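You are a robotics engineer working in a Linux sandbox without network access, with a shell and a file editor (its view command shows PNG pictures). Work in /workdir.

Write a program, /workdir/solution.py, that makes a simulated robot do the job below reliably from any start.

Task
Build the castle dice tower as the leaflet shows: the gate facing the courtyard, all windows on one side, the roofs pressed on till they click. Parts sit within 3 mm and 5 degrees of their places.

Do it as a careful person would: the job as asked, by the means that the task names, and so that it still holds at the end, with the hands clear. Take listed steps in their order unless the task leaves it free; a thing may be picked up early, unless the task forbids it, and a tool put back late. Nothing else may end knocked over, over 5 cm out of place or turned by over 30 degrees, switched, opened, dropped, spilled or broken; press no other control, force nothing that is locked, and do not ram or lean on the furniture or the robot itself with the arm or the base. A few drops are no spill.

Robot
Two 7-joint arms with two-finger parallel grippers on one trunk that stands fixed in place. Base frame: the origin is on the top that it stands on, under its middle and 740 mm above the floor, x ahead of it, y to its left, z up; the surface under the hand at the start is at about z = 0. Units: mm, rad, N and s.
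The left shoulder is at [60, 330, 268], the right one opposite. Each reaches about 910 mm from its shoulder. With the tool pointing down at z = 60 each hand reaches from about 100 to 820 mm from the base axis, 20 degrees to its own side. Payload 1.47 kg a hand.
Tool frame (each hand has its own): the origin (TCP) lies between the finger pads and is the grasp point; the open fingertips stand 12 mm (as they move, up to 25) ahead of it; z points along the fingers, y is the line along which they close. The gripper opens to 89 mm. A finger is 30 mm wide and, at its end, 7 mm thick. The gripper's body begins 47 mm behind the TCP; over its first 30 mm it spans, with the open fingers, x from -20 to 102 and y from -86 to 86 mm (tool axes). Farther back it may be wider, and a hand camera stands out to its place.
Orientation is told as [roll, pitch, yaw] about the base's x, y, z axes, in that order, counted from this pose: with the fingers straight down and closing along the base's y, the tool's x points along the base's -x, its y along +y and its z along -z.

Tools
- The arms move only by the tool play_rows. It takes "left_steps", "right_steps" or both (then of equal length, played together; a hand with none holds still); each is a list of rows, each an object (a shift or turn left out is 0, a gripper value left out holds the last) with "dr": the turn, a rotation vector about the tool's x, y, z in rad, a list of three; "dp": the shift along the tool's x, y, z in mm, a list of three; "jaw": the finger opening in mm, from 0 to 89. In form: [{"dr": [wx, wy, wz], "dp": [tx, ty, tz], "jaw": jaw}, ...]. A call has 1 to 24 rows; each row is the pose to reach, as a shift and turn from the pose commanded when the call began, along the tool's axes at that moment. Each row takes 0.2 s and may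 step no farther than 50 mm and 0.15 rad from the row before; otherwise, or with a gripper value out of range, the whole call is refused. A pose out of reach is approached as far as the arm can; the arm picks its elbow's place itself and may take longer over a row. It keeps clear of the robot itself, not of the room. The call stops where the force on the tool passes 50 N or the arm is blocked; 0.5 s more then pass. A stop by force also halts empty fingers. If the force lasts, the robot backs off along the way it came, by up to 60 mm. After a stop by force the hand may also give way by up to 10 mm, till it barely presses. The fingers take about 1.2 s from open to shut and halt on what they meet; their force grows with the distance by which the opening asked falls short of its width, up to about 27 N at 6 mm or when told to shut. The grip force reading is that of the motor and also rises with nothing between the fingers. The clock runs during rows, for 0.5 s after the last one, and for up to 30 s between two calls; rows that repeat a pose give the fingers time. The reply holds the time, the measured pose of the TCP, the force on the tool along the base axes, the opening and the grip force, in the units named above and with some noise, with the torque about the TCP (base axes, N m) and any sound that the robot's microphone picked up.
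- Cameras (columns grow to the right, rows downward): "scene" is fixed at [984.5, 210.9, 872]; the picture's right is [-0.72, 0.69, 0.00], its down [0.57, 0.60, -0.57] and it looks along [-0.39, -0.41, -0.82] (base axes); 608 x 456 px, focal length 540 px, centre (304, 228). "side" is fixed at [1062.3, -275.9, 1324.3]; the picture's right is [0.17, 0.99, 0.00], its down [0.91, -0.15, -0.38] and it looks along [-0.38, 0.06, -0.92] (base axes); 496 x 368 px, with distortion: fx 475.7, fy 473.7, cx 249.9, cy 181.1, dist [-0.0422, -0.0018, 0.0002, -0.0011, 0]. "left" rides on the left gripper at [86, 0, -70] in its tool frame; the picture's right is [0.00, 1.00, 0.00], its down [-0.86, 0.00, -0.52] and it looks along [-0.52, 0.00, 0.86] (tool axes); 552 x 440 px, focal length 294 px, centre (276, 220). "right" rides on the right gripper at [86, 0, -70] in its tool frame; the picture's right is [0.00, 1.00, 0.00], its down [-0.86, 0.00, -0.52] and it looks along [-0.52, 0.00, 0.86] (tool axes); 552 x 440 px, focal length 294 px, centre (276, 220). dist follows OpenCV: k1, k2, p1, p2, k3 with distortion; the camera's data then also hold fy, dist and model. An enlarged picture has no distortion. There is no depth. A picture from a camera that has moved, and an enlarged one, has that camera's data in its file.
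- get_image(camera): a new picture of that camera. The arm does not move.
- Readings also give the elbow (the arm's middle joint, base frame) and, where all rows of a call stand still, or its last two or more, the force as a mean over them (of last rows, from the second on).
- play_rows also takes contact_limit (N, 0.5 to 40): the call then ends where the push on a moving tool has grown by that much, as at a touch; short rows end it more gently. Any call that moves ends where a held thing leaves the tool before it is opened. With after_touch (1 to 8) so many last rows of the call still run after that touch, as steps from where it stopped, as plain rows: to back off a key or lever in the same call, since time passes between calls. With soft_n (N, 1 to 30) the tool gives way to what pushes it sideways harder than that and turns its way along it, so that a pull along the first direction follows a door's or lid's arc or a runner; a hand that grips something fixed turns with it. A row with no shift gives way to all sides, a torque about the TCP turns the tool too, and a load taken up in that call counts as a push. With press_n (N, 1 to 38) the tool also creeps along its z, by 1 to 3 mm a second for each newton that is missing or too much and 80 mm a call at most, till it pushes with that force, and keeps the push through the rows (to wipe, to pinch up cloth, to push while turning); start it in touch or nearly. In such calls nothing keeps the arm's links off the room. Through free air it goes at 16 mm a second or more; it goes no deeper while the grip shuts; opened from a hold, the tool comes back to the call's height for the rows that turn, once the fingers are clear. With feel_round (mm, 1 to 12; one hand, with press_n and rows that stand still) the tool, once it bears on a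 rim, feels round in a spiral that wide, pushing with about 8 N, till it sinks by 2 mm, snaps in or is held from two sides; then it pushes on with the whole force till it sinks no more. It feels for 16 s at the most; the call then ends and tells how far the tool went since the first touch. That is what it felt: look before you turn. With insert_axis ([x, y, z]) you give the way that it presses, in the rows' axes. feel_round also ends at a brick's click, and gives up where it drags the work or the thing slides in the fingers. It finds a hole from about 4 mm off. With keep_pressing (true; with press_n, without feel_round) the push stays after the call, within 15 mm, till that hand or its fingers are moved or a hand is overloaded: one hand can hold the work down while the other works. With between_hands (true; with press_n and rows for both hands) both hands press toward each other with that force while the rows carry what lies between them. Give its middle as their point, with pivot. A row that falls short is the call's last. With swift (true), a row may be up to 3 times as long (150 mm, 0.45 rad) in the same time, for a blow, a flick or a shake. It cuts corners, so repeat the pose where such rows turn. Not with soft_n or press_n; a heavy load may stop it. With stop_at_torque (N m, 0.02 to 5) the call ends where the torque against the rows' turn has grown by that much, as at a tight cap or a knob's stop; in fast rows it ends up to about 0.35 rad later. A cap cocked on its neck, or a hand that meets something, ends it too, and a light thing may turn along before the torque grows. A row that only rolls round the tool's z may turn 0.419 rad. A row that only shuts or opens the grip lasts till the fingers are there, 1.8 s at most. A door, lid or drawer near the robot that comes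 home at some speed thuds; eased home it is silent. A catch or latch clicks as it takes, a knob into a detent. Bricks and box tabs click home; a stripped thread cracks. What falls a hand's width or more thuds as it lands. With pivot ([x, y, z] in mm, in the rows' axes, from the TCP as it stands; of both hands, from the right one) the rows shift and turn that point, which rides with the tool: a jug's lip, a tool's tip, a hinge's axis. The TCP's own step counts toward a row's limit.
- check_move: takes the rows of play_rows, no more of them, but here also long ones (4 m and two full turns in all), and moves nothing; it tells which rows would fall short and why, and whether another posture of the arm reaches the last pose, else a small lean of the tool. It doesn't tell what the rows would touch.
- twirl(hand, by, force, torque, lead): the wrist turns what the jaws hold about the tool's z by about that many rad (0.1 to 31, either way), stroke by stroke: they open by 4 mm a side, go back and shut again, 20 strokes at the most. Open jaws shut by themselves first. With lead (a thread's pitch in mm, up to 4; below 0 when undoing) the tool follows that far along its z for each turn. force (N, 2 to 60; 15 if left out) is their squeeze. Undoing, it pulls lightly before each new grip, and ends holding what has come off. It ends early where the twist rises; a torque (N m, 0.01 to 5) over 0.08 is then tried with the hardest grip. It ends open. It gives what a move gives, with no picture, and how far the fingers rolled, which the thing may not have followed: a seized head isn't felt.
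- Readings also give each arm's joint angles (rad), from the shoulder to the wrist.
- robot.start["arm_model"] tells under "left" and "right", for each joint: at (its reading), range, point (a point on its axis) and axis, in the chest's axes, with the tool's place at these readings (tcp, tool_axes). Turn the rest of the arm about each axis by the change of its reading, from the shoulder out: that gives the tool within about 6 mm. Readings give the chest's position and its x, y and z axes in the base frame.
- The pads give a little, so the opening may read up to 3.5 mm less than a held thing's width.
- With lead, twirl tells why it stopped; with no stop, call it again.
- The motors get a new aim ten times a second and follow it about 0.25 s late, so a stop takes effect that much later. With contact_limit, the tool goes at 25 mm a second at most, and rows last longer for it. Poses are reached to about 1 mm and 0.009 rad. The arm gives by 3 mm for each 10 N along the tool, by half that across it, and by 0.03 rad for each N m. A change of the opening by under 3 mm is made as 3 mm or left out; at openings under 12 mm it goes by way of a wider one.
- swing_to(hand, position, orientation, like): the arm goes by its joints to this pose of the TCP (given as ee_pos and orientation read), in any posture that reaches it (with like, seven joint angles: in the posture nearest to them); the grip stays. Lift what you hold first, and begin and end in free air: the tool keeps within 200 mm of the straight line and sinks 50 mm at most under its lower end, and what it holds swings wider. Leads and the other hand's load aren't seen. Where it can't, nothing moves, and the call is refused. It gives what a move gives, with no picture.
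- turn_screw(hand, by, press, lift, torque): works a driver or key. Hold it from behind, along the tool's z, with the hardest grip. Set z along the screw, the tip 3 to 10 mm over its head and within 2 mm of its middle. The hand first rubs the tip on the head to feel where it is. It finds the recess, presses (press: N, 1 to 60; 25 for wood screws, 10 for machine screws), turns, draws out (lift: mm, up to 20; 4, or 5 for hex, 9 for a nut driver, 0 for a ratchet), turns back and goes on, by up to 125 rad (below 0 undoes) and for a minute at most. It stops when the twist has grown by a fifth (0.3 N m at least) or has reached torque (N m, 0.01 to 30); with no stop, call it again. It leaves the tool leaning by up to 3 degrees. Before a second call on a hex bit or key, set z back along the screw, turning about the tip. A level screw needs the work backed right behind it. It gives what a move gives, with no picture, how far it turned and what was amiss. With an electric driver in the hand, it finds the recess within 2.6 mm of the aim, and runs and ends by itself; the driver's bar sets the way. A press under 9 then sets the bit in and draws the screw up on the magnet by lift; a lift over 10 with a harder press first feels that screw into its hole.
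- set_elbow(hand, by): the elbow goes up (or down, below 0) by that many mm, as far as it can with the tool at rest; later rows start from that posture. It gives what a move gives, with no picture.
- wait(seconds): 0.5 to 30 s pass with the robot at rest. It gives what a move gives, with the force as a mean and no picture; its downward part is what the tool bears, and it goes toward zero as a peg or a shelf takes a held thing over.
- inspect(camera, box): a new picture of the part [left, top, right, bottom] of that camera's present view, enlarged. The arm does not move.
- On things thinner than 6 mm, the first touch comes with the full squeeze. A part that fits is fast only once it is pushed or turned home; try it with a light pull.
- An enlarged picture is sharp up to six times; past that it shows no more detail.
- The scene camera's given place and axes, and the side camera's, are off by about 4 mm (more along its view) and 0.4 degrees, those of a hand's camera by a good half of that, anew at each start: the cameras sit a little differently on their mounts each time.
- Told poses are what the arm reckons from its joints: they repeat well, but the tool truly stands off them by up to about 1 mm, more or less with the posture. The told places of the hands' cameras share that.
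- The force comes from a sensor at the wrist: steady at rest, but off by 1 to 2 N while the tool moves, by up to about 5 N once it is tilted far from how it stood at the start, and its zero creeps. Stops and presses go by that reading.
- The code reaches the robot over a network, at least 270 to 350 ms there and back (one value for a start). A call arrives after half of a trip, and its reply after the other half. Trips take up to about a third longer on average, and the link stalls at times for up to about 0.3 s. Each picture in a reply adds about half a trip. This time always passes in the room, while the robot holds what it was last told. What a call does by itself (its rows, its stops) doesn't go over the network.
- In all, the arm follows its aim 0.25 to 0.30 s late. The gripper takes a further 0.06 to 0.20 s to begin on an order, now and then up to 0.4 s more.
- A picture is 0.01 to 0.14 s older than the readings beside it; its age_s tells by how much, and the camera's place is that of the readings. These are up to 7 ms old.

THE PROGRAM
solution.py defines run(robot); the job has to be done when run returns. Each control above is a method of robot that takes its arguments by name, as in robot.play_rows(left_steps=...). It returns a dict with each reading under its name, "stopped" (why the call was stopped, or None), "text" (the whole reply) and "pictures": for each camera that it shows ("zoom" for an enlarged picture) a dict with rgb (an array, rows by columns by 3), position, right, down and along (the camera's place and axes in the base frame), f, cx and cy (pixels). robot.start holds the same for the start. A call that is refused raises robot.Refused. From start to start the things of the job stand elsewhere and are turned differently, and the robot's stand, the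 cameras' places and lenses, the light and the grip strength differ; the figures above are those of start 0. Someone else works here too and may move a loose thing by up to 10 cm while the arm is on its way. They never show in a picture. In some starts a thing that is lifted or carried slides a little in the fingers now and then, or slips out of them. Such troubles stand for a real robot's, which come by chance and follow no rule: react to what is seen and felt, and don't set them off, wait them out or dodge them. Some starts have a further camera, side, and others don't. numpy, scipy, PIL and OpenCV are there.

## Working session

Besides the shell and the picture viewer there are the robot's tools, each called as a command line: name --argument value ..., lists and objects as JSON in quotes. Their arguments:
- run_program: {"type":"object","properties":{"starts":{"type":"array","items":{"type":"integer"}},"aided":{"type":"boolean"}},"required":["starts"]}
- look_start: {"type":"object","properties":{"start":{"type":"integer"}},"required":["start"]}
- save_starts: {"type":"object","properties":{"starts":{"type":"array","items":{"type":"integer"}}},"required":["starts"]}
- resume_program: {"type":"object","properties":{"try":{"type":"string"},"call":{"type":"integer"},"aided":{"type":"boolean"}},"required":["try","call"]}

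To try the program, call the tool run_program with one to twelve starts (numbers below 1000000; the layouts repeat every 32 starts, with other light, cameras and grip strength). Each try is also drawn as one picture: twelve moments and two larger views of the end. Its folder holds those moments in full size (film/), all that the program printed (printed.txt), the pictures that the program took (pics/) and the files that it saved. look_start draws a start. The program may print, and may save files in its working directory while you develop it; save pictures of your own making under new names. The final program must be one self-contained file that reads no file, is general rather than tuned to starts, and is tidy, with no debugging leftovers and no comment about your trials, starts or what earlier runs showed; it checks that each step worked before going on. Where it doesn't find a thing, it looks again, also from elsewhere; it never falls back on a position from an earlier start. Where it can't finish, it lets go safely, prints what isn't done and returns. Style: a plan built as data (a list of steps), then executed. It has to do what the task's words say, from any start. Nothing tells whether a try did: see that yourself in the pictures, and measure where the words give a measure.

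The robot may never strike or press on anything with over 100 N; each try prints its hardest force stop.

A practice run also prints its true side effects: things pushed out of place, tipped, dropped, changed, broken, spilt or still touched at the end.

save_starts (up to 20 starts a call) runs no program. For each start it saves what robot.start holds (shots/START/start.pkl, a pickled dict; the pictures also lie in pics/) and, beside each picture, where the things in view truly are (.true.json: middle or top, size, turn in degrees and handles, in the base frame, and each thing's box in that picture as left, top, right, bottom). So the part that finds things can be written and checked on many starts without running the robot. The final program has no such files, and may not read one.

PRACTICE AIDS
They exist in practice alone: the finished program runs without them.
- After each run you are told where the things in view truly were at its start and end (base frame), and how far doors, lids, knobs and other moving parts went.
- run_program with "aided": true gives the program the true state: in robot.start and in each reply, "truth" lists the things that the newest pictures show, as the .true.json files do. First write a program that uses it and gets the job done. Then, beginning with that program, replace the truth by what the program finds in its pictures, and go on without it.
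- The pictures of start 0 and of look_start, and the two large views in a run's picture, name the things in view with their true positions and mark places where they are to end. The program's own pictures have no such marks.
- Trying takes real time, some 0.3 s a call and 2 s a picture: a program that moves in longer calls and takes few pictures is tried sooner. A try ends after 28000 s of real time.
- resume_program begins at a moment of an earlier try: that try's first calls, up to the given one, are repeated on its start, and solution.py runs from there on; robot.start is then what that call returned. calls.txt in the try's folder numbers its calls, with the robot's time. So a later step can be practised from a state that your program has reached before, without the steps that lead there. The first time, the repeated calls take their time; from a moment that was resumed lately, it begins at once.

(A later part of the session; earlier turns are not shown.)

```bash
cd /workdir; cat src/g_builder.py
```

```text
# ------------------------------------------------------------------ building

# where to aim a round part, in turn: along and across the camera's view
ASIDES = [(0, 0), (0, 0), (-1, 0), (1, 0), (0, 1), (0, -1), (-2, 0), (2, 0), (0, 0),
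          (1.3, 1.3), (-1.3, -1.3), (1.3, -1.3), (-1.3, 1.3), (-3.5, 0), (3.5, 0), (-5, 0), (5, 0)]
# the angles by which a pennant may point aside as it goes into a hole, the least first
FLAG_TURNS = np.array(sorted(range(-150, 181, 30), key=abs)) * DEG


@dataclass(frozen=True)
class Fitting:
    """How a part goes into or onto the one under it."""
    depth: float  # from the first touch to where it rests
    caught: float  # the depth from which it can no longer stand on the rim
    tilt: tuple = None  # degrees toward x and y with which a square part is dipped in
    force: float = 2.0


@dataclass(frozen=True)
class Step:
    action: str
    kind: str
    on: str = None
    fitting: Fitting = None
    seats: tuple = ()  # x, y, z and heading in degrees, in the courtyard's frame


class Builder(Table):
    """Carries out the steps."""

    checked = False  # whether the castle was looked over since it was last worked on

    def work_off(self, plan):
        """Keeps at the first step that is not done, and recovers from mishaps."""
        mishaps = Counter()
        for _ in range(80):
            step = next((step for step in plan if self.left_of(step)), None)
            if step is None or mishaps[step] > 11:
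                return
            self.checked = False
            if not self.attempt(getattr(self, step.action), step):
                mishaps[step] += 1
                for arm in self.arms:
                    arm.shunned.append(arm.goal)
                    any(self.attempt(self.let_go, arm) for _ in range(3))
                if any(arm.load for arm in self.arms):
                    return
                if self.built():
                    self.attempt(self.check)
                self.attempt(self.seek, [thing for thing in self.things if thing.pose is not None and not thing.known])

    def attempt(self, action, *arguments):
        try:
            action(*arguments)
        except (Trouble, self.robot.Refused) as trouble:
            print(f"{action.__name__}: {trouble}")
            return False
        return True

    def left_of(self, step):
        """What a step still has to do: the empty seats, the parts to press or to turn, or the last look."""
        if step.action == "check":
            return not self.checked
        if step.action == "press":
            return [thing for thing in self.all(step.kind) if not thing.clicked]
        if step.action == "turn":
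            return [thing for thing in self.all(step.kind) if thing.seat is None or abs(heading(thing.seat)) > 2 * DEG]
        taken = [thing.seat for thing in self.all(step.kind) if thing.seat is not None]
        seats = [frame(seat[:3], seat[3] * DEG) for seat in step.seats]
        return [seat for seat in seats if all(apart(seat, other) > 1 for other in taken)]

    def let_go(self, arm):
        """Sets down what the hand still holds, and lifts the hand."""
        thing = arm.load
        if thing and thing.seat is not None:
            self.release(arm)
        elif thing:
            places = self.free_places(thing, thing.shape.rests)
            lifted = [shifted(place, arm.grip.dig * UP) for place in places]
            costs = grip_costs(arm, [arm.grip], lifted, self.solids(thing), letting_go=True)[0]
            costs += 0.005 * np.arange(len(costs))
            for k in np.argsort(costs)[:5]:
                if arm.load and np.isfinite(costs[k]):
                    self.attempt(self.set_down, arm, places[k])
            if arm.load:
                self.set_down(arm, arm.origin)
        self.lift_off(arm)

    def lift_off(self, arm):
        """Raises an empty hand if it is near anything."""
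        if clearance(carried(arm.tool[None], hand_balls(round(arm.opening))), self.solids())[0] < 14:
            arm.glide(shifted(arm.tool, HOVER * UP))

    # ---- taking and putting down

    def fetch(self, step):
        """Builds one part in, or sets it down in a way that lets it be built in."""
        loose = [thing for thing in self.all(step.kind) if thing.seat is None]
        self.seek([self.courtyard] + ([thing for thing in loose if thing.known] or loose)[:1])
        thing = max((thing for thing in loose if thing.known), key=lambda thing: round(lean(thing.pose)))
        seats = [seat @ turn for seat in self.left_of(step) for turn in equal_turns(thing.shape)]
        for _ in range(4):
            ways = not thing.missed and self.choose(thing, [self.courtyard.pose @ seat for seat in seats])
            if not ways:
                self.push(thing)
                raise Trouble(f"no grip suited the {thing.kind} where it lay")
            if self.approach(thing, ways[0]):
                break
        else:
            raise Trouble(f"the {thing.kind} shows differently from each side")
        first, last = ways[0], ways[-1]
        self.take(thing, first)
        first.arm.glide(shifted(first.arm.tool, HOVER * UP))
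        if last is not first:
            self.hand_over(thing, first, last)
        seat = inv(self.courtyard.pose) @ last.end
        if min(apart(seat, other) for other in seats) < 1:
            self.build_in(last.arm, step, seat)
        else:
            self.set_down(last.arm, last.end)

    def choose(self, thing, goals):
        """The transfers to make now; they end at one of the goals, or else at a better place to start from."""
        shape, solids = thing.shape, self.solids(thing)
        pose = self.afloat(shape, thing.pose)
        plan = partial(best_transfer, self.arms, shape, pose, solids=solids)
        sides_unknown = shape.ramp is not None and lean(pose) > 0.6
        if not sides_unknown:
            turns = FLAG_TURNS if shape.sway else FLAG_TURNS[:1]
            ends = [goal @ frame(yaw=turn) for goal, turn in product(goals, turns)]
            tolls = np.tile(0.8 * (turns != 0) + 0.4 * np.abs(turns), len(goals))
            if thing.flat:
                ways = best_handover(self.arms, shape, pose, ends, solids, tolls)
            else:
                ways = [plan(ends, tolls=tolls)]
            if ways and ways[0]:
                return ways
        places = self.free_places(thing, shape.steady)
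        if thing.flat:
            places = [place for place in places if apart(place, pose) > 50]
            givers = [giver for giver, _ in partners(self.arms, shape, ends, solids)]
            way = plan(places, tolls=nip_costs(givers, shape, places, solids), holds=nips)
        else:
            way = (plan([place for place in places if not sides_unknown or lean(place) < 0.2], onward=goals)
                   or plan([place for place in places if lean(place) < lean(pose) - 0.5]))
        return [way] if way else []

    def approach(self, thing, way):
        """Brings the hand over the part and looks again; tells whether the transfer still suits."""
        arm, planned = way.arm, way.source
        if arm.opening > way.grip.opening + 3:
            arm.jaw(way.grip.opening)
        self.travel(arm, shifted(planned @ way.grip.hold, HOVER * UP))
        self.sight(arm, thing)
        way.source = min(thing.pose @ np.array(equal_turns(thing.shape)), key=partial(angle_between, planned))
        tool = self.afloat(thing.shape, way.source) @ way.grip.hold
        cost = posture_costs(arm, tool[None], way.grip.opening, self.solids(thing), least=0.3)
        return thing.shape.farthest(way.source, planned) < 6 and np.isfinite(cost[0])

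    def take(self, thing, way, wider=1.8):
        """Comes down on the part and shuts the fingers; they may stand so much wider than the part is."""
        arm, grip = way.arm, way.grip
        tool, point = way.source @ grip.hold @ frame((0, 0, grip.dig)), (0, 0, fingertip(grip.width))
        arm.glide(shifted(tool, (HOVER - 15) * UP), point=point, jaw=grip.opening)
        if abs(arm.opening - grip.opening) > 2:
            arm.jaw(grip.opening)
        arm.glide(tool, pace=4, point=point, contact_limit=5)
        reached = norm(arm.tool[:3, 3] - tool[:3, 3]) < max(2.5, grip.dig + 1.5)
        if reached:
            arm.jaw(0)
        if not reached or not -1.8 <= arm.opening - grip.width <= wider:
            arm.jaw(grip.opening)
            arm.glide(shifted(arm.tool, HOVER * UP))
            thing.known, thing.missed = False, thing.fallen
            raise Trouble(f"the fingers did not get hold of the {thing.kind}")
        hold = inv(inv(arm.tool) @ way.source)
        centring = (inv(grip.hold) - inv(hold))[1, 3]
        arm.grip = replace(grip, hold=hold @ frame((0, -centring, 0)))
        arm.load, arm.origin = thing, way.source

    def hand_over(self, thing, first, second):
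        """The first hand holds the part up, the second takes it, and the first draws back."""
        giver, taker = first.arm, second.arm
        self.travel(giver, first.end @ giver.grip.hold)
        self.measure_load(giver, giver.look(thing.shape.surroundings(thing.pose, 15)))
        second.source = thing.pose @ inv(first.end) @ second.source
        taker.jaw(second.grip.opening)
        if not self.move(taker, shifted(second.source @ second.grip.hold, HOVER * UP)):
            raise Trouble(f"the {taker.side} hand cannot get at the {thing.kind}")
        self.take(thing, second, wider=7)
        giver.load, taker.origin = None, thing.berth
        giver.jaw(first.grip.width + 2 * RELEASE)
        giver.glide(giver.tool @ frame((0, 0, -80)))

    def shut_over(self, arm, tool):
        """Shuts the hand and brings it above the pose."""
        if arm.opening > 2:
            arm.jaw(0)
        self.travel(arm, shifted(tool, HOVER * UP))

    def push(self, thing):
        """Pushes a part toward more room, with the shut fingertips."""
        loose = [part for part in self.known(thing) if part.seat is None and part.kind not in GROUNDS]
        thing.known = thing.missed = False
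        for tips, shift in pushes(self.arms, thing.shape, thing.pose, self.ground(thing.middle), self.solids(*loose),
                                  [(part.shape, part.pose) for part in loose]):
            ahead = shift / norm(shift)
            touch = all(ahead @ earlier < 0.7 for earlier in thing.pushed) and best_touch(self.arms, tips, self.solids(), shift)
            if touch:
                arm, tool = touch
                thing.pushed += (ahead,)
                self.shut_over(arm, tool)
                arm.glide(shifted(tool, (HOVER - 15) * UP))
                if not arm.glide(tool, pace=4, contact_limit=3)["stopped"]:
                    arm.glide(shifted(tool, shift + 3 * ahead), pace=4, contact_limit=2)
                    arm.glide(shifted(arm.tool, -2 * ahead))
                arm.glide(shifted(arm.tool, HOVER * UP))
                return

    def release(self, arm):
        width, arm.load = arm.grip.width, None
        arm.jaw(width + 2 * RELEASE)
        arm.glide(shifted(arm.tool, HOVER * UP))

    def set_down(self, arm, place):
        thing = arm.load
        self.travel(arm, shifted(place, HOVER * UP) @ arm.grip.hold)
        self.measure_load(arm, arm.look(thing.shape.surroundings(thing.pose, 15)))
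        if arm.aim(shifted(place, 15 * UP), within=2):
            arm.carry(shifted(place, -5 * UP), pace=1, force=2)
        self.release(arm)
        thing.pose = place

    # ---- building in

    def measure_load(self, arm, view):
        """Measures how the part sits in the fingers; that it has slid is believed only on good evidence."""
        shape, pose = arm.load.shape, arm.load.pose
        others, about = self.occluders(arm, arm.load), arm.tool @ frame((0, 0, fingertip(arm.grip.width) - 8))
        near = partial(best_start, view, shape, others=others, about=about)
        depth, twist, swing = 0.1 if shape.turns or arm.grip.felt else 0.5, 0.012, 0.02 + 3 * shape.sway
        start = near(pose, (3, 0, 0, 0, swing, 0))
        best = fit(view, shape, pose, (1.5, 0.3, depth, 0.004, swing, twist), others, about, start)
        for pitch in np.linspace(-0.32, 0.32, 9) if best.quality < 0.8 else ():
            start = near(about @ frame(pitch=pitch) @ inv(about) @ pose, (7, 0, 9, 0, 0.04, 0))
            start = near(start, (2, 0, 2, 0, 0.04, 0))
            slid = fit(view, shape, pose, (5, 0.3, 8, 0.004, 0.3, twist), others, about, start)
            slid.quality -= 0.1 + 0.008 * shape.farthest(pose, slid.pose)
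            best = max(best, slid, key=lambda result: result.quality)
        if shape.farthest(pose, best.pose) > 2:
            swung = fit(view, shape, pose, (5, 0.3, depth, 0.004, 0.3, twist), others, about, best.pose)
            best = swung if swung.quality > best.quality + 0.03 else best
        if best.quality > 0.38:
            arm.holds_at(best.pose)
        if shape.sway and lean(pose) < 0.3:
            arm.holds_at(plumbed(view, shape, arm.load.pose, about))

    def feel_load(self, arm, mouth, fitting):
        """Takes a touch on the rim as a measure of how far from the camera the part is held."""
        pose = arm.load.pose
        height = apply(pose, arm.load.shape.corners)[:, 2].min() - mouth[2, 3]
        error = height - np.clip(height, -np.inf if fitting.tilt else -1.2, 0.3)
        ray = pose[:3, 3] - (arm.tool @ arm.mount)[:3, 3]
        if 0 < abs(error) < 12 and abs(ray[2]) > 0.35 * norm(ray):
            arm.holds_at(shifted(pose, -ray * error / ray[2]))
            arm.grip = replace(arm.grip, felt=True)

    def follow(self, arm, view, host):
        """Refits a built part that should be about where it was; tells whether it is."""
        others = self.occluders(arm, host)
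        from_aside = abs(view.eye[2] - host.middle[2]) < 0.4 * norm(view.eye - host.middle)
        start = best_start(view, host.shape, host.pose, (5, 5, 1.5 * from_aside, 0, 0, 0.05), others)
        result = fit(view, host.shape, host.pose, (5, 5, 0.3, 1e-5, 1e-5, 0.1), others, start=start)
        if result.quality > DOUBTFUL:
            self.relocate(host, result.pose)
        return result.quality > DOUBTFUL

    def host(self, step, seat):
        return min(self.all(step.on), key=lambda host: apart(host.seat, seat))

    def target(self, host, seat, fitting):
        """The seat's pose now. A square part takes its heading from its host, any other from the courtyard."""
        pose = host.pose @ inv(host.seat) @ seat
        return pose if fitting.tilt else frame(pose[:3, 3], heading(self.courtyard.pose @ seat))

    def mouth_seen(self, arm, host, seat, fitting, height=None):
        """Looks at the held part and its host together; gives the pose in which it would just touch."""
        thing = arm.load
        for _ in range(3):
            mouth = shifted(self.target(host, seat, fitting), fitting.depth * UP)
            if height:
                arm.carry(shifted(mouth, height * UP))
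            view = arm.look(np.r_[thing.shape.surroundings(thing.pose, 6), Shape.circle(*mouth[:3, 3], 40)])
            self.measure_load(arm, view)
            if self.follow(arm, view, host):
                return shifted(self.target(host, seat, fitting), fitting.depth * UP)
            arm.glide(shifted(arm.tool, HOVER * UP))
            self.courtyard.known = False
            self.seek([self.courtyard])
            self.travel(arm, shifted(self.target(host, seat, fitting), HOVER * UP) @ arm.grip.hold)
        raise Trouble(f"the {host.kind} does not show under the {thing.kind}")

    def build_in(self, arm, step, seat):
        thing, fitting = arm.load, step.fitting
        host = self.host(step, seat)
        self.travel(arm, shifted(self.target(host, seat, fitting), HOVER * UP) @ arm.grip.hold)
        for attempt in range(4 if fitting.tilt else len(ASIDES)):
            for height in (None,) if fitting.tilt else (8,) if attempt else (22, 8):
                mouth = self.mouth_seen(arm, host, seat, fitting, height)
            if (self.dip_in if fitting.tilt else self.drop_in)(arm, mouth, fitting, attempt):
                break
            rise = max(0, mouth[2, 3] - thing.pose[2, 3]) + (12 if fitting.tilt else 8)
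            self.feel_load(arm, mouth, fitting)
            arm.glide(shifted(arm.tool, rise * UP), pace=8)
            if fitting.tilt and arm.carry(shifted(mouth, 15 * UP)):
                arm.carry(shifted(mouth, 48 * UP))
        else:
            raise Trouble(f"the {thing.kind} does not go into its place")
        self.release(arm)
        self.confirm(arm, thing, step, seat)

    def dip_in(self, arm, mouth, fitting, attempt):
        """Dips a square part's low corner into the socket, slides it till it drops in and sets it upright."""
        side = (-1) ** (len(self.built()) + attempt)
        along, across = side * DEG * np.array(fitting.tilt)
        start = mouth @ frame((-2.1 * side, -1.5 * side, 0), pitch=along, roll=-across)
        if not (arm.carry(shifted(mouth, 18 * UP)) and arm.aim(shifted(start, 7 * UP), within=0.7)):
            return False
        idle = arm.force
        arm.carry(shifted(start, -8 * UP), pace=1, force=fitting.force)
        for slides in range(7):
            if mouth[2, 3] - arm.load.pose[2, 3] > fitting.caught:
                break
            if slides == 6 or arm.load.pose[2, 3] > mouth[2, 3] + 3.5:
                return False
            free = side * (idle - arm.force) @ mouth[:3, :2] < 2.2  # along which of its axes no wall is met yet
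            shift = np.round((inv(arm.tool) @ mouth)[:3, :2] @ (side * free))
            arm.bear_down([{"dp": [0, 0, 0]}] + [{"dp": shift.tolist()}] * 5, 3 if free.any() else 8)
        turn = to_vector(inv(arm.tool) @ mouth @ arm.grip.hold)[3:]
        arm.bear_down([{"dr": (turn * min(1, k / 6)).tolist()} for k in range(1, 11)], 4,
                      pivot=inv(arm.grip.hold)[:3, 3].tolist())
        return mouth[2, 3] - arm.load.pose[2, 3] > 3

    def drop_in(self, arm, mouth, fitting, attempt):
        """Lowers a round part straight onto its peg or into its hole; later attempts aim a little aside."""
        away = heading(arm.tool @ arm.mount @ frame(pitch=-np.pi / 2))
        aside = apply(frame(yaw=away), (*ASIDES[attempt], 0))
        if not arm.aim(shifted(mouth, aside + 4 * UP)):
            return False
        touched = not arm.carry(shifted(mouth, aside - (fitting.depth + 5) * UP), pace=1, force=fitting.force)
        return touched and mouth[2, 3] - arm.load.pose[2, 3] > fitting.caught

    def confirm(self, arm, thing, step, seat):
        """Looks whether the part sits in its seat, and counts it as built in if so."""
        shape, host = thing.shape, self.host(step, seat)
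        thing.seat, thing.pose = None, self.target(host, seat, step.fitting)
        view = arm.look(shape.surroundings(thing.pose, 22))
        self.follow(arm, view, host)
        target, others = self.target(host, seat, step.fitting), self.occluders(arm, thing)
        about, play, sway = shifted(target, 7 * UP), 0.4 if shape.sway else 3, 0.004 + shape.sway
        start = best_start(view, shape, target, (play, play, 0, *[1.7 * shape.sway] * 2, 0.1 * bool(shape.turns)),
                           others, about)
        result = fit(view, shape, target, (play, play, 0.3, sway, sway, 0.1), others, about, start)
        shift, turn = np.split(to_vector(inv(target) @ result.pose), 2)
        thing.pose, thing.known = result.pose, result.quality > DOUBTFUL
        if not thing.known or norm(shift) > 2.8 or (shape.turns > 1 and abs(turn[2]) > 4 * DEG):
            raise Trouble(f"the {thing.kind} does not sit right")
        thing.pose = frame((*result.pose[:2, 3], target[2, 3]), heading(target) + turn[2])
        thing.seat = seat @ frame(yaw=turn[2] * bool(shape.sway))

    def turn(self, step):
        """Takes a pennant by its top and turns it in its pillar, toward where the flag has to point."""
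        thing = self.left_of(step)[0]
        way = best_turn(self.arms, thing.shape, thing.pose, -heading(thing.seat), self.solids(thing))
        if way is None:
            raise Trouble(f"no hand can turn the {thing.kind}")
        arm = way.arm
        arm.jaw(way.grip.opening)
        self.travel(arm, shifted(way.source @ way.grip.hold, HOVER * UP))
        self.confirm(arm, thing, step, thing.seat)
        way.source = thing.pose
        self.take(thing, way)
        spin = heading(inv(thing.pose) @ way.end) * arm.tool[2, :3]
        count = int(norm(spin) / 0.13) + 2
        arm.play([{"dr": (spin * min(1, k / count)).tolist()} for k in range(1, count + 3)],
                 pivot=inv(arm.grip.hold)[:3, 3].tolist(), contact_limit=12)
        seat = frame(thing.seat[:3, 3], heading(inv(self.courtyard.pose) @ thing.pose))
        self.release(arm)
        self.confirm(arm, thing, step, seat)

    def press(self, step):
        """Presses one roof home with the shut fingers, harder each time, till it clicks."""
        roof = self.left_of(step)[0]
        tip = apply(roof.pose, roof.shape.corners[:, 2].max() * UP)
        tips = [frame(tip, yaw, tilt) for yaw, tilt in product(np.arange(0, 360, 15) * DEG, (0, -0.2, 0.2))]
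        touch = best_touch(self.arms, tips, self.solids(*self.all(step.kind)))
        if not touch:
            raise Trouble("no hand reaches the roof")
        arm, tool = touch
        self.shut_over(arm, tool)
        clicks = arm.clicks
        for force in (20, 28, 36):
            arm.glide(shifted(tool, 4 * UP))
            if not arm.glide(shifted(tool, -8 * UP), pace=1, contact_limit=3)["stopped"]:
                break
            arm.bear_down([{}] * 6, force)
            arm.glide(shifted(arm.tool, 15 * UP))
            roof.clicked = arm.clicks > clicks
            if roof.clicked:
                break
        if not roof.clicked:
            raise Trouble("the roof did not click")

    def check(self, step=None):
        """Looks the castle over; a part that has left its seat counts as loose again."""
        self.seek([self.courtyard])
        arm = self.hover_over(apply(self.courtyard.pose, (RAMPART_X, 0, 0)))
        if arm is None:
            raise Trouble("no hand gets above the castle")
        view = arm.look(np.concatenate([apply(part.pose, part.shape.corners) for part in [self.courtyard] + self.built()]))
        if not self.follow(arm, view, self.courtyard):
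            self.courtyard.known = False
            self.seek([self.courtyard])
            raise Trouble("the courtyard was not where it had been")
        for part in sorted(self.built(), key=lambda part: -part.seat[2, 3]):
            part.known = not self.is_gone(arm, view, part)
            if not part.known:
                print(f"check: a {part.kind} has left its seat")
                part.seat, part.clicked = None, False
        self.checked = True


# ------------------------------------------------------------------ the leaflet's plan

FLOOR = COURT_TOP - SOCKET_DEPTH
STOREY = Fitting(SOCKET_DEPTH, caught=1.8, tilt=(2, 2))
POLE = Fitting(14, caught=11)

PLAN = [
    Step("fetch", "pillar", "courtyard", Fitting(SOCKET_DEPTH, caught=2.5, tilt=(4, 4)),
         ((PILLAR_X, -SIDE_Y, FLOOR, 0), (PILLAR_X, SIDE_Y, FLOOR, 0))),
    Step("fetch", "short rampart", "courtyard", Fitting(SOCKET_DEPTH, caught=2.8, tilt=(3, 4.5)),
         ((PILLAR_X, 0, FLOOR, 90),)),
    Step("fetch", "long rampart", "courtyard", Fitting(SOCKET_DEPTH, caught=2.8, tilt=(1.5, 4)),
         ((RAMPART_X, -SIDE_Y, FLOOR, 0), (RAMPART_X, SIDE_Y, FLOOR, 0))),
    Step("fetch", "gatehouse", "courtyard", STOREY, ((TOWER_X, 0, FLOOR, 0),)),
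    Step("fetch", "beige storey", "gatehouse", STOREY, ((TOWER_X, 0, 62, 0),)),
    Step("fetch", "purple storey", "beige storey", STOREY, ((TOWER_X, 0, 104, 0),)),
    Step("fetch", "crown", "purple storey", STOREY, ((TOWER_X, 0, 146, 0),)),
    Step("fetch", "roof", "crown", Fitting(4.8, caught=3, force=6),
         tuple((TOWER_X + x, y, 181.2, 0) for x, y in product((-PEG_XY, PEG_XY), repeat=2))),
    Step("press", "roof"),
    Step("fetch", "red pennant", "pillar", POLE, ((PILLAR_X, -SIDE_Y, 38, 0),)),
    Step("turn", "red pennant", "pillar", POLE),
    Step("fetch", "yellow pennant", "pillar", POLE, ((PILLAR_X, SIDE_Y, 38, 0),)),
    Step("turn", "yellow pennant", "pillar", POLE),
    Step("check", "castle"),
]

KIT = {  # what lies where, the larger things first
    "courtyard": ["courtyard"],
    "orange tray": ["orange tray", "purple storey", "beige storey", "gatehouse", "crown"],
    "white tray": ["white tray", *2 * ["long rampart"], "short rampart", *4 * ["roof"], *2 * ["pillar"],
                   "red pennant", "yellow pennant"],
}


def run(robot):
    builder = Builder(robot, [Thing(kind, home) for home, kinds in KIT.items() for kind in kinds])
    if builder.attempt(builder.survey):
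        builder.work_off(PLAN)
    builder.attempt(builder.park)
    undone = [f"{step.action} {step.kind}" for step in PLAN if builder.left_of(step)]
    print("Not done: " + ", ".join(undone) if undone else "The castle is built.")
```

```bash
cd /workdir; cat src/a_head.py src/d_arm.py
```

```text
"""Builds the castle dice tower of the leaflet with two arms and their cameras.

Units are mm, rad and N. Poses are 4 x 4 matrices in the base frame. A part's own frame has
its origin under its middle and z up; x runs along a rampart, toward the gate, along a flag,
and on the courtyard from the tower to the pillars. Windows lie on the -y side.
"""
from collections import Counter
from dataclasses import dataclass, replace
from functools import cached_property, lru_cache, partial, wraps
from itertools import product

import cv2
import numpy as np
from numpy.linalg import inv, norm
from scipy.optimize import linprog
from scipy.spatial import ConvexHull
from scipy.spatial.distance import cdist
from scipy.spatial.transform import Rotation

DEG = np.pi / 180
UP = np.array([0.0, 0.0, 1.0])


class Trouble(Exception):
    """A step did not work out."""


# ------------------------------------------------------------------ poses

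def frame(xyz=(0, 0, 0), yaw=0.0, pitch=0.0, roll=0.0):
    pose = np.eye(4)
    pose[:3, :3] = Rotation.from_euler("xyz", [roll, pitch, yaw]).as_matrix()
    pose[:3, 3] = xyz
    return pose


def from_vector(v):
    """The pose of a shift v[:3] and a rotation vector v[3:]."""
    pose = np.eye(4)
    pose[:3, :3] = Rotation.from_rotvec(v[3:]).as_matrix()
    pose[:3, 3] = v[:3]
    return pose


def axes_pose(position, axes):
    """The pose with these x, y and z axes."""
    return from_vector(np.r_[position, Rotation.from_matrix(np.transpose(axes)).as_rotvec()])


def to_vector(pose):
    return np.r_[pose[:3, 3], Rotation.from_matrix(pose[:3, :3]).as_rotvec()]


def apply(pose, points):
    return np.asarray(points, float) @ pose[:3, :3].T + pose[:3, 3]


def shifted(pose, by):
    """The pose moved along the base axes."""
    pose = pose.copy()
    pose[:3, 3] += by
    return pose


def heading(pose):
    return np.arctan2(pose[1, 0], pose[0, 0])


def levelled(pose):
    """The pose's place and heading on the table."""
    return frame((*pose[:2, 3], 0), heading(pose))


def roll_pitch_yaw(pose):
    yaw = heading(pose)
    rest = frame(yaw=-yaw) @ pose
    return np.array([np.arctan2(-rest[1, 2], rest[1, 1]), np.arctan2(-rest[2, 0], rest[0, 0]), yaw])


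def lean(pose):
    """The angle between the pose's z and the vertical."""
    return np.arccos(np.clip(pose[2, 2], -1, 1))


def angle_between(a, b):
    return norm(to_vector(inv(a) @ b)[3:])


def apart(a, b):
    """The level distance between two poses."""
    return norm(a[:2, 3] - b[:2, 3])


DOWN = np.diag([-1.0, 1.0, -1.0, 1.0])  # the tool at orientation [0, 0, 0]



# ------------------------------------------------------------------ arms

TURN_STEP = 0.5 * DEG  # rows take effect in steps of this angle and of 1 mm
MOUNT = frame((86, 0, -70.5), pitch=-31.15 * DEG) @ frame(yaw=np.pi / 2)  # a hand's camera in the tool's frame


def chain_of_balls(start, end, radius):
    """Rows [x, y, z, radius] of balls that fill a rod."""
    count = int(norm(np.subtract(end, start)) / radius) + 2
    return np.c_[np.linspace(start, end, count), np.full(count, radius)]


def carried(poses, balls):
    """The balls as each of the poses carries them."""
    centres = balls[:, :3] @ poses[:, :3, :3].transpose(0, 2, 1) + poses[:, None, :3, 3]
    return np.dstack([centres, np.broadcast_to(balls[:, 3], centres.shape[:2])])


@lru_cache(None)
def hand_balls(opening):
    """Balls in the tool's frame that fill the gripper and its camera."""
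    y, tip = opening / 2, fingertip(opening)
    half = [(x, y + 3.5, tip - back, 3.5) for x in np.linspace(-12.5, 12.5, 6) for back in np.arange(3.5, 40, 5)]
    half += [(x, y + out, tip, 0) for x in (-16, 16) for out in (0, 7)]
    half += [(x, y + 8.5, tip - back, 5.5) for x in (-5, 5) for back in (17.5, 25, 33, 41)]
    half += [(x, y + out, tip - back, 13) for x in (-6, 6) for out, back in ((13, 50), (28, 60))]
    half += [(0, y / 2 + 32, -64, 19), (0, 24, -72, 27), (0, 14, -102, 40)]
    body = [(0, 0, -72, 27), (0, 0, -140, 42), (-45, 0, -100, 23), (93, 0, -81, 25), (65, 0, -112, 20)]
    return np.r_[half, np.array(half) * (1, -1, 1, 1), body]


class Balls:
    """Stands in for a shape where only clearances count."""

    def __init__(self, balls):
        self.centres, self.radii = balls[:, :3], balls[:, 3]
        self.corners = np.r_[self.centres - self.radii[:, None], self.centres + self.radii[:, None]]

    def distance(self, points):
        return (cdist(points, self.centres) - self.radii).min(1)


class Chain:
    """The joints of one arm; works on many postures at once."""

    def __init__(self, model, chest):
        self.limits = np.array(model["range"], float)
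        undo, points, axes = chest, [], []
        for point, axis, reading in zip(model["point"], model["axis"], model["at"]):
            axis = np.array(axis) / norm(axis)
            points.append(apply(undo, point))
            axes.append(undo[:3, :3] @ axis)
            undo = undo @ frame(point) @ from_vector(np.r_[0, 0, 0, -reading * axis]) @ inv(frame(point))
        self.points, self.axes = np.array(points), np.array(axes)
        self.home = undo @ axes_pose(model["tcp"], model["tool_axes"])
        self.twists = np.zeros((7, 4, 4))
        self.twists[:, :3, :3] = [np.cross(np.eye(3), axis) for axis in axes]
        self.twists[:, :3, 3] = np.cross(points, axes)
        forearm = points[4] + axes[4] * ((points[3] - points[4]) @ axes[4])
        bend = points[6] - 97 * self.home[:3, 2]
        self.balls = [(1, chain_of_balls((points[0] + points[2]) / 2, points[2], 75)),
                      (3, chain_of_balls(points[3], forearm, 62)),
                      (4, chain_of_balls(forearm, points[4], 55)),
                      (5, chain_of_balls(points[5], bend, 55)),
                      (5, chain_of_balls(bend, points[6], 45))]

    def links(self, joints):
        angles = np.atleast_2d(joints)[..., None, None]
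        links = np.eye(4) + np.sin(angles) * self.twists + (1 - np.cos(angles)) * (self.twists @ self.twists)
        for k in range(1, 7):
            links[:, k] = links[:, k - 1] @ links[:, k]
        return links

    def tools(self, joints):
        return self.links(joints)[:, 6] @ self.home

    def body(self, joints):
        links = self.links(joints)
        return np.concatenate([carried(links[:, k], balls) for k, balls in self.balls], axis=1)

    def solve(self, tools, seed=None):
        """Elbow-up postures for these poses of the tool, and how far each keeps off limits and stretched joints."""
        def turn_left(now):
            return Rotation.from_matrix(tools[:, :3, :3] @ now[:, :3, :3].transpose(0, 2, 1)).as_rotvec()

        joints = np.tile([0, 0.4, 0, 1.7, 0, 1.04, 0] if seed is None else seed, (len(tools), 1)).astype(float)
        if seed is None:
            wrist = tools[:, :3, 3] - 247 * tools[:, :3, 2] - self.points[0]
            joints[:, 0] = np.arctan2(wrist[:, 1], wrist[:, 0]) * self.axes[0, 2]
            left = self.tools(joints)[:, :3, :3].transpose(0, 2, 1) @ tools[:, :3, :3]
            roll = np.arctan2(left[:, 1, 0] - left[:, 0, 1], left[:, 0, 0] + left[:, 1, 1])
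            joints[:, 6] = roll * (self.axes[6] @ self.home[:3, 2])
        free = [k for k in range(7) if k != 2 or seed is not None]
        for _ in range(20):
            links = self.links(joints)
            now = links[:, 6] @ self.home
            error = np.c_[tools[:, :3, 3] - now[:, :3, 3], 200 * turn_left(now)]
            if np.abs(error).max() < 0.05:
                break
            axes = np.einsum("nkij,kj->nki", links[..., :3, :3], self.axes)
            points = np.einsum("nkij,kj->nki", links[..., :3, :3], self.points) + links[..., :3, 3]
            gain = np.dstack([np.cross(axes, now[:, None, :3, 3] - points), 200 * axes])[:, free]
            step = np.linalg.solve(gain @ gain.transpose(0, 2, 1) + 25 * np.eye(len(free)), gain @ error[..., None])[..., 0]
            joints[:, free] += step / np.maximum(1, np.abs(step).max(1, keepdims=True) / 0.4)
        if seed is None:
            joints[:, 6] = (joints[:, 6] + np.pi) % (2 * np.pi) - np.pi
        leeway = np.c_[joints - self.limits[:, 0], self.limits[:, 1] - joints,
                       1.25 - np.abs(joints[:, 3] - 1.8), np.abs(joints[:, 5]) - 0.05]
        return joints, np.where(norm(error, axis=1) < 0.5, leeway.min(1), -1)


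class Arm:
    """One arm with its gripper and camera. Both arms share the dict of the newest readings."""

    def __init__(self, robot, side, readings):
        self.robot, self.side, self.readings = robot, side, readings
        self.chain = Chain(robot.start["arm_model"][side], axes_pose(readings["chest position"], readings["chest axes"]))
        picture = robot.start["pictures"][side]
        mount = calibrate(picture, self.opening, MOUNT)
        self.mount = mount.pose if mount.quality > 0.6 else inv(self.tool) @ camera_pose(picture)
        self.lens = View(picture)
        self.rest = frame((330, np.sign(self.chain.points[0, 1]) * 500, 330), np.pi) @ DOWN
        self.settled = True
        self.clicks = 0  # how many were heard during its moves
        self.twin = []  # the room that the other arm takes up while it is parked
        self.load = self.grip = self.origin = None  # what it holds, how, and where it took it from
        self.goal = self.rest
        self.shunned = []  # goals at which something went wrong

    @property
    def tool(self):
        return frame(self.readings[f"{self.side}_ee_pos"], *self.readings[f"{self.side}_orientation"][::-1]) @ DOWN

    @property
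    def joints(self):
        return np.array(self.readings[f"{self.side}_joint angles"], float)

    @property
    def opening(self):
        return self.readings[f"{self.side}_opening"]

    @property
    def force(self):
        return np.array(self.readings[f"{self.side}_wrist_force"], float)

    @property
    def resting(self):
        return apart(self.tool, self.rest) < 30

    def bulk(self, joints, opening):
        """The room that the other arm has to leave to this one in a posture, as a shape and its pose."""
        hand = carried(self.chain.tools(joints), hand_balls(round(opening)))[0]
        balls = np.r_[hand, self.chain.body(joints)[0]]
        balls[:, 3] *= np.where(balls[:, 3] > 15, 1.3, 1)
        return Balls(balls), np.eye(4)

    def parked_bulk(self):
        joints, _ = self.chain.solve(self.rest[None])
        return [self.bulk(joints, 89), (column_shape(), frame(self.chain.points[0] * (1, 1, 0)))]

    def note(self, reply, may_stop=False):
        self.readings.update(reply)
        self.settled = False
        self.clicks += "snap" in reply["text"]
        if self.load:
            self.load.pose = self.tool @ inv(self.grip.hold)
            if abs(self.opening - self.grip.width) > 2.5:
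                lost, self.load = self.load, None
                lost.known = False
                raise Trouble(f"the {lost.kind} slipped out of the fingers")
        if reply["stopped"] and not may_stop:
            raise Trouble(f"the {self.side} arm was stopped: {reply['stopped']}")
        return reply

    def play(self, rows, **options):
        return self.note(self.robot.play_rows(**{f"{self.side}_steps": rows}, **options), "contact_limit" in options)

    def jaw(self, opening):
        self.play([{"jaw": float(np.clip(opening, 0, 89))}])

    def glide(self, goal, pace=35.0, point=(0, 0, 0), jaw=None, **options):
        """Goes straight to the goal at `pace` mm a row; `point`, in the tool's frame, arrives most exactly."""
        move = inv(self.tool) @ goal
        wanted = to_vector(move)[3:]
        turns = (np.round(wanted / TURN_STEP) + list(product((-1, 0, 1), (-1, 0, 1), (0,)))) * TURN_STEP
        shifts = apply(move, point) - Rotation.from_rotvec(turns).apply(np.array(point, float))
        best = np.argmin(norm(shifts - np.round(shifts), axis=1) ** 2 + (30 * norm(turns - wanted, axis=1)) ** 2)
        shift, turn = np.round(shifts[best]), turns[best]
        count = int(np.clip(np.ceil(max(norm(shift) / pace, norm(turn) / 0.13)), 1, 22))
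        shares = np.minimum(np.arange(1, count + 3) / count, 1)
        rows = [{"dp": (share * shift).tolist(), "dr": (share * turn).tolist()} for share in shares]
        if jaw is not None:
            rows[0]["jaw"] = float(np.clip(jaw, 0, 89))
        return self.play(rows, **options)

    def carry(self, pose, pace=5.0, force=4.0):
        """Brings what the hand holds straight to the pose; tells whether it got there without a touch."""
        point = inv(self.grip.hold)[:3, 3]
        return not self.glide(pose @ self.grip.hold, pace, point, contact_limit=force)["stopped"]

    def aim(self, pose, within=0.5):
        """Like `carry`, but corrects what is left over."""
        for _ in range(3):
            if not self.carry(pose):
                return False
            if apart(self.load.pose, pose) < within:
                break
        return True

    def holds_at(self, pose):
        """Notes where the held part is seen to be."""
        self.load.pose, self.grip = pose, replace(self.grip, hold=inv(pose) @ self.tool)

    def bear_down(self, rows, force, **options):
        """Plays the rows while the tool presses straight down."""
        if lean(self.tool @ DOWN) > 0.12:
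            options["insert_axis"] = (-self.tool[2, :3]).tolist()
        self.play(rows, press_n=force, **options)

    def swing(self, joints, halvings=3):
        """Goes by its joints to the posture; a swing that is refused is made in two halves."""
        goal = self.chain.tools(joints)[0]
        orientation = roll_pitch_yaw(goal @ DOWN)
        try:
            self.note(self.robot.swing_to(hand=self.side, position=goal[:3, 3].tolist(),
                                          orientation=orientation.tolist(), like=joints.tolist()))
        except self.robot.Refused:
            if not halvings:
                raise
            self.swing((self.joints + joints) / 2, halvings - 1)
            self.swing(joints, halvings - 1)

    def look(self, points=None):
        """A picture from the hand's camera at rest, enlarged round the points."""
        if not self.settled:
            self.note(self.robot.wait(seconds=0.5))
            self.settled = True
        self.lens.pose = self.tool @ self.mount
        if points is None:
            picture = self.robot.get_image(camera=self.side)["pictures"][self.side]
        else:
            picture = self.robot.inspect(camera=self.side, box=self.lens.box_round(points))["pictures"]["zoom"]
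        return View(picture, self.lens.pose, self.lens.mat)
```

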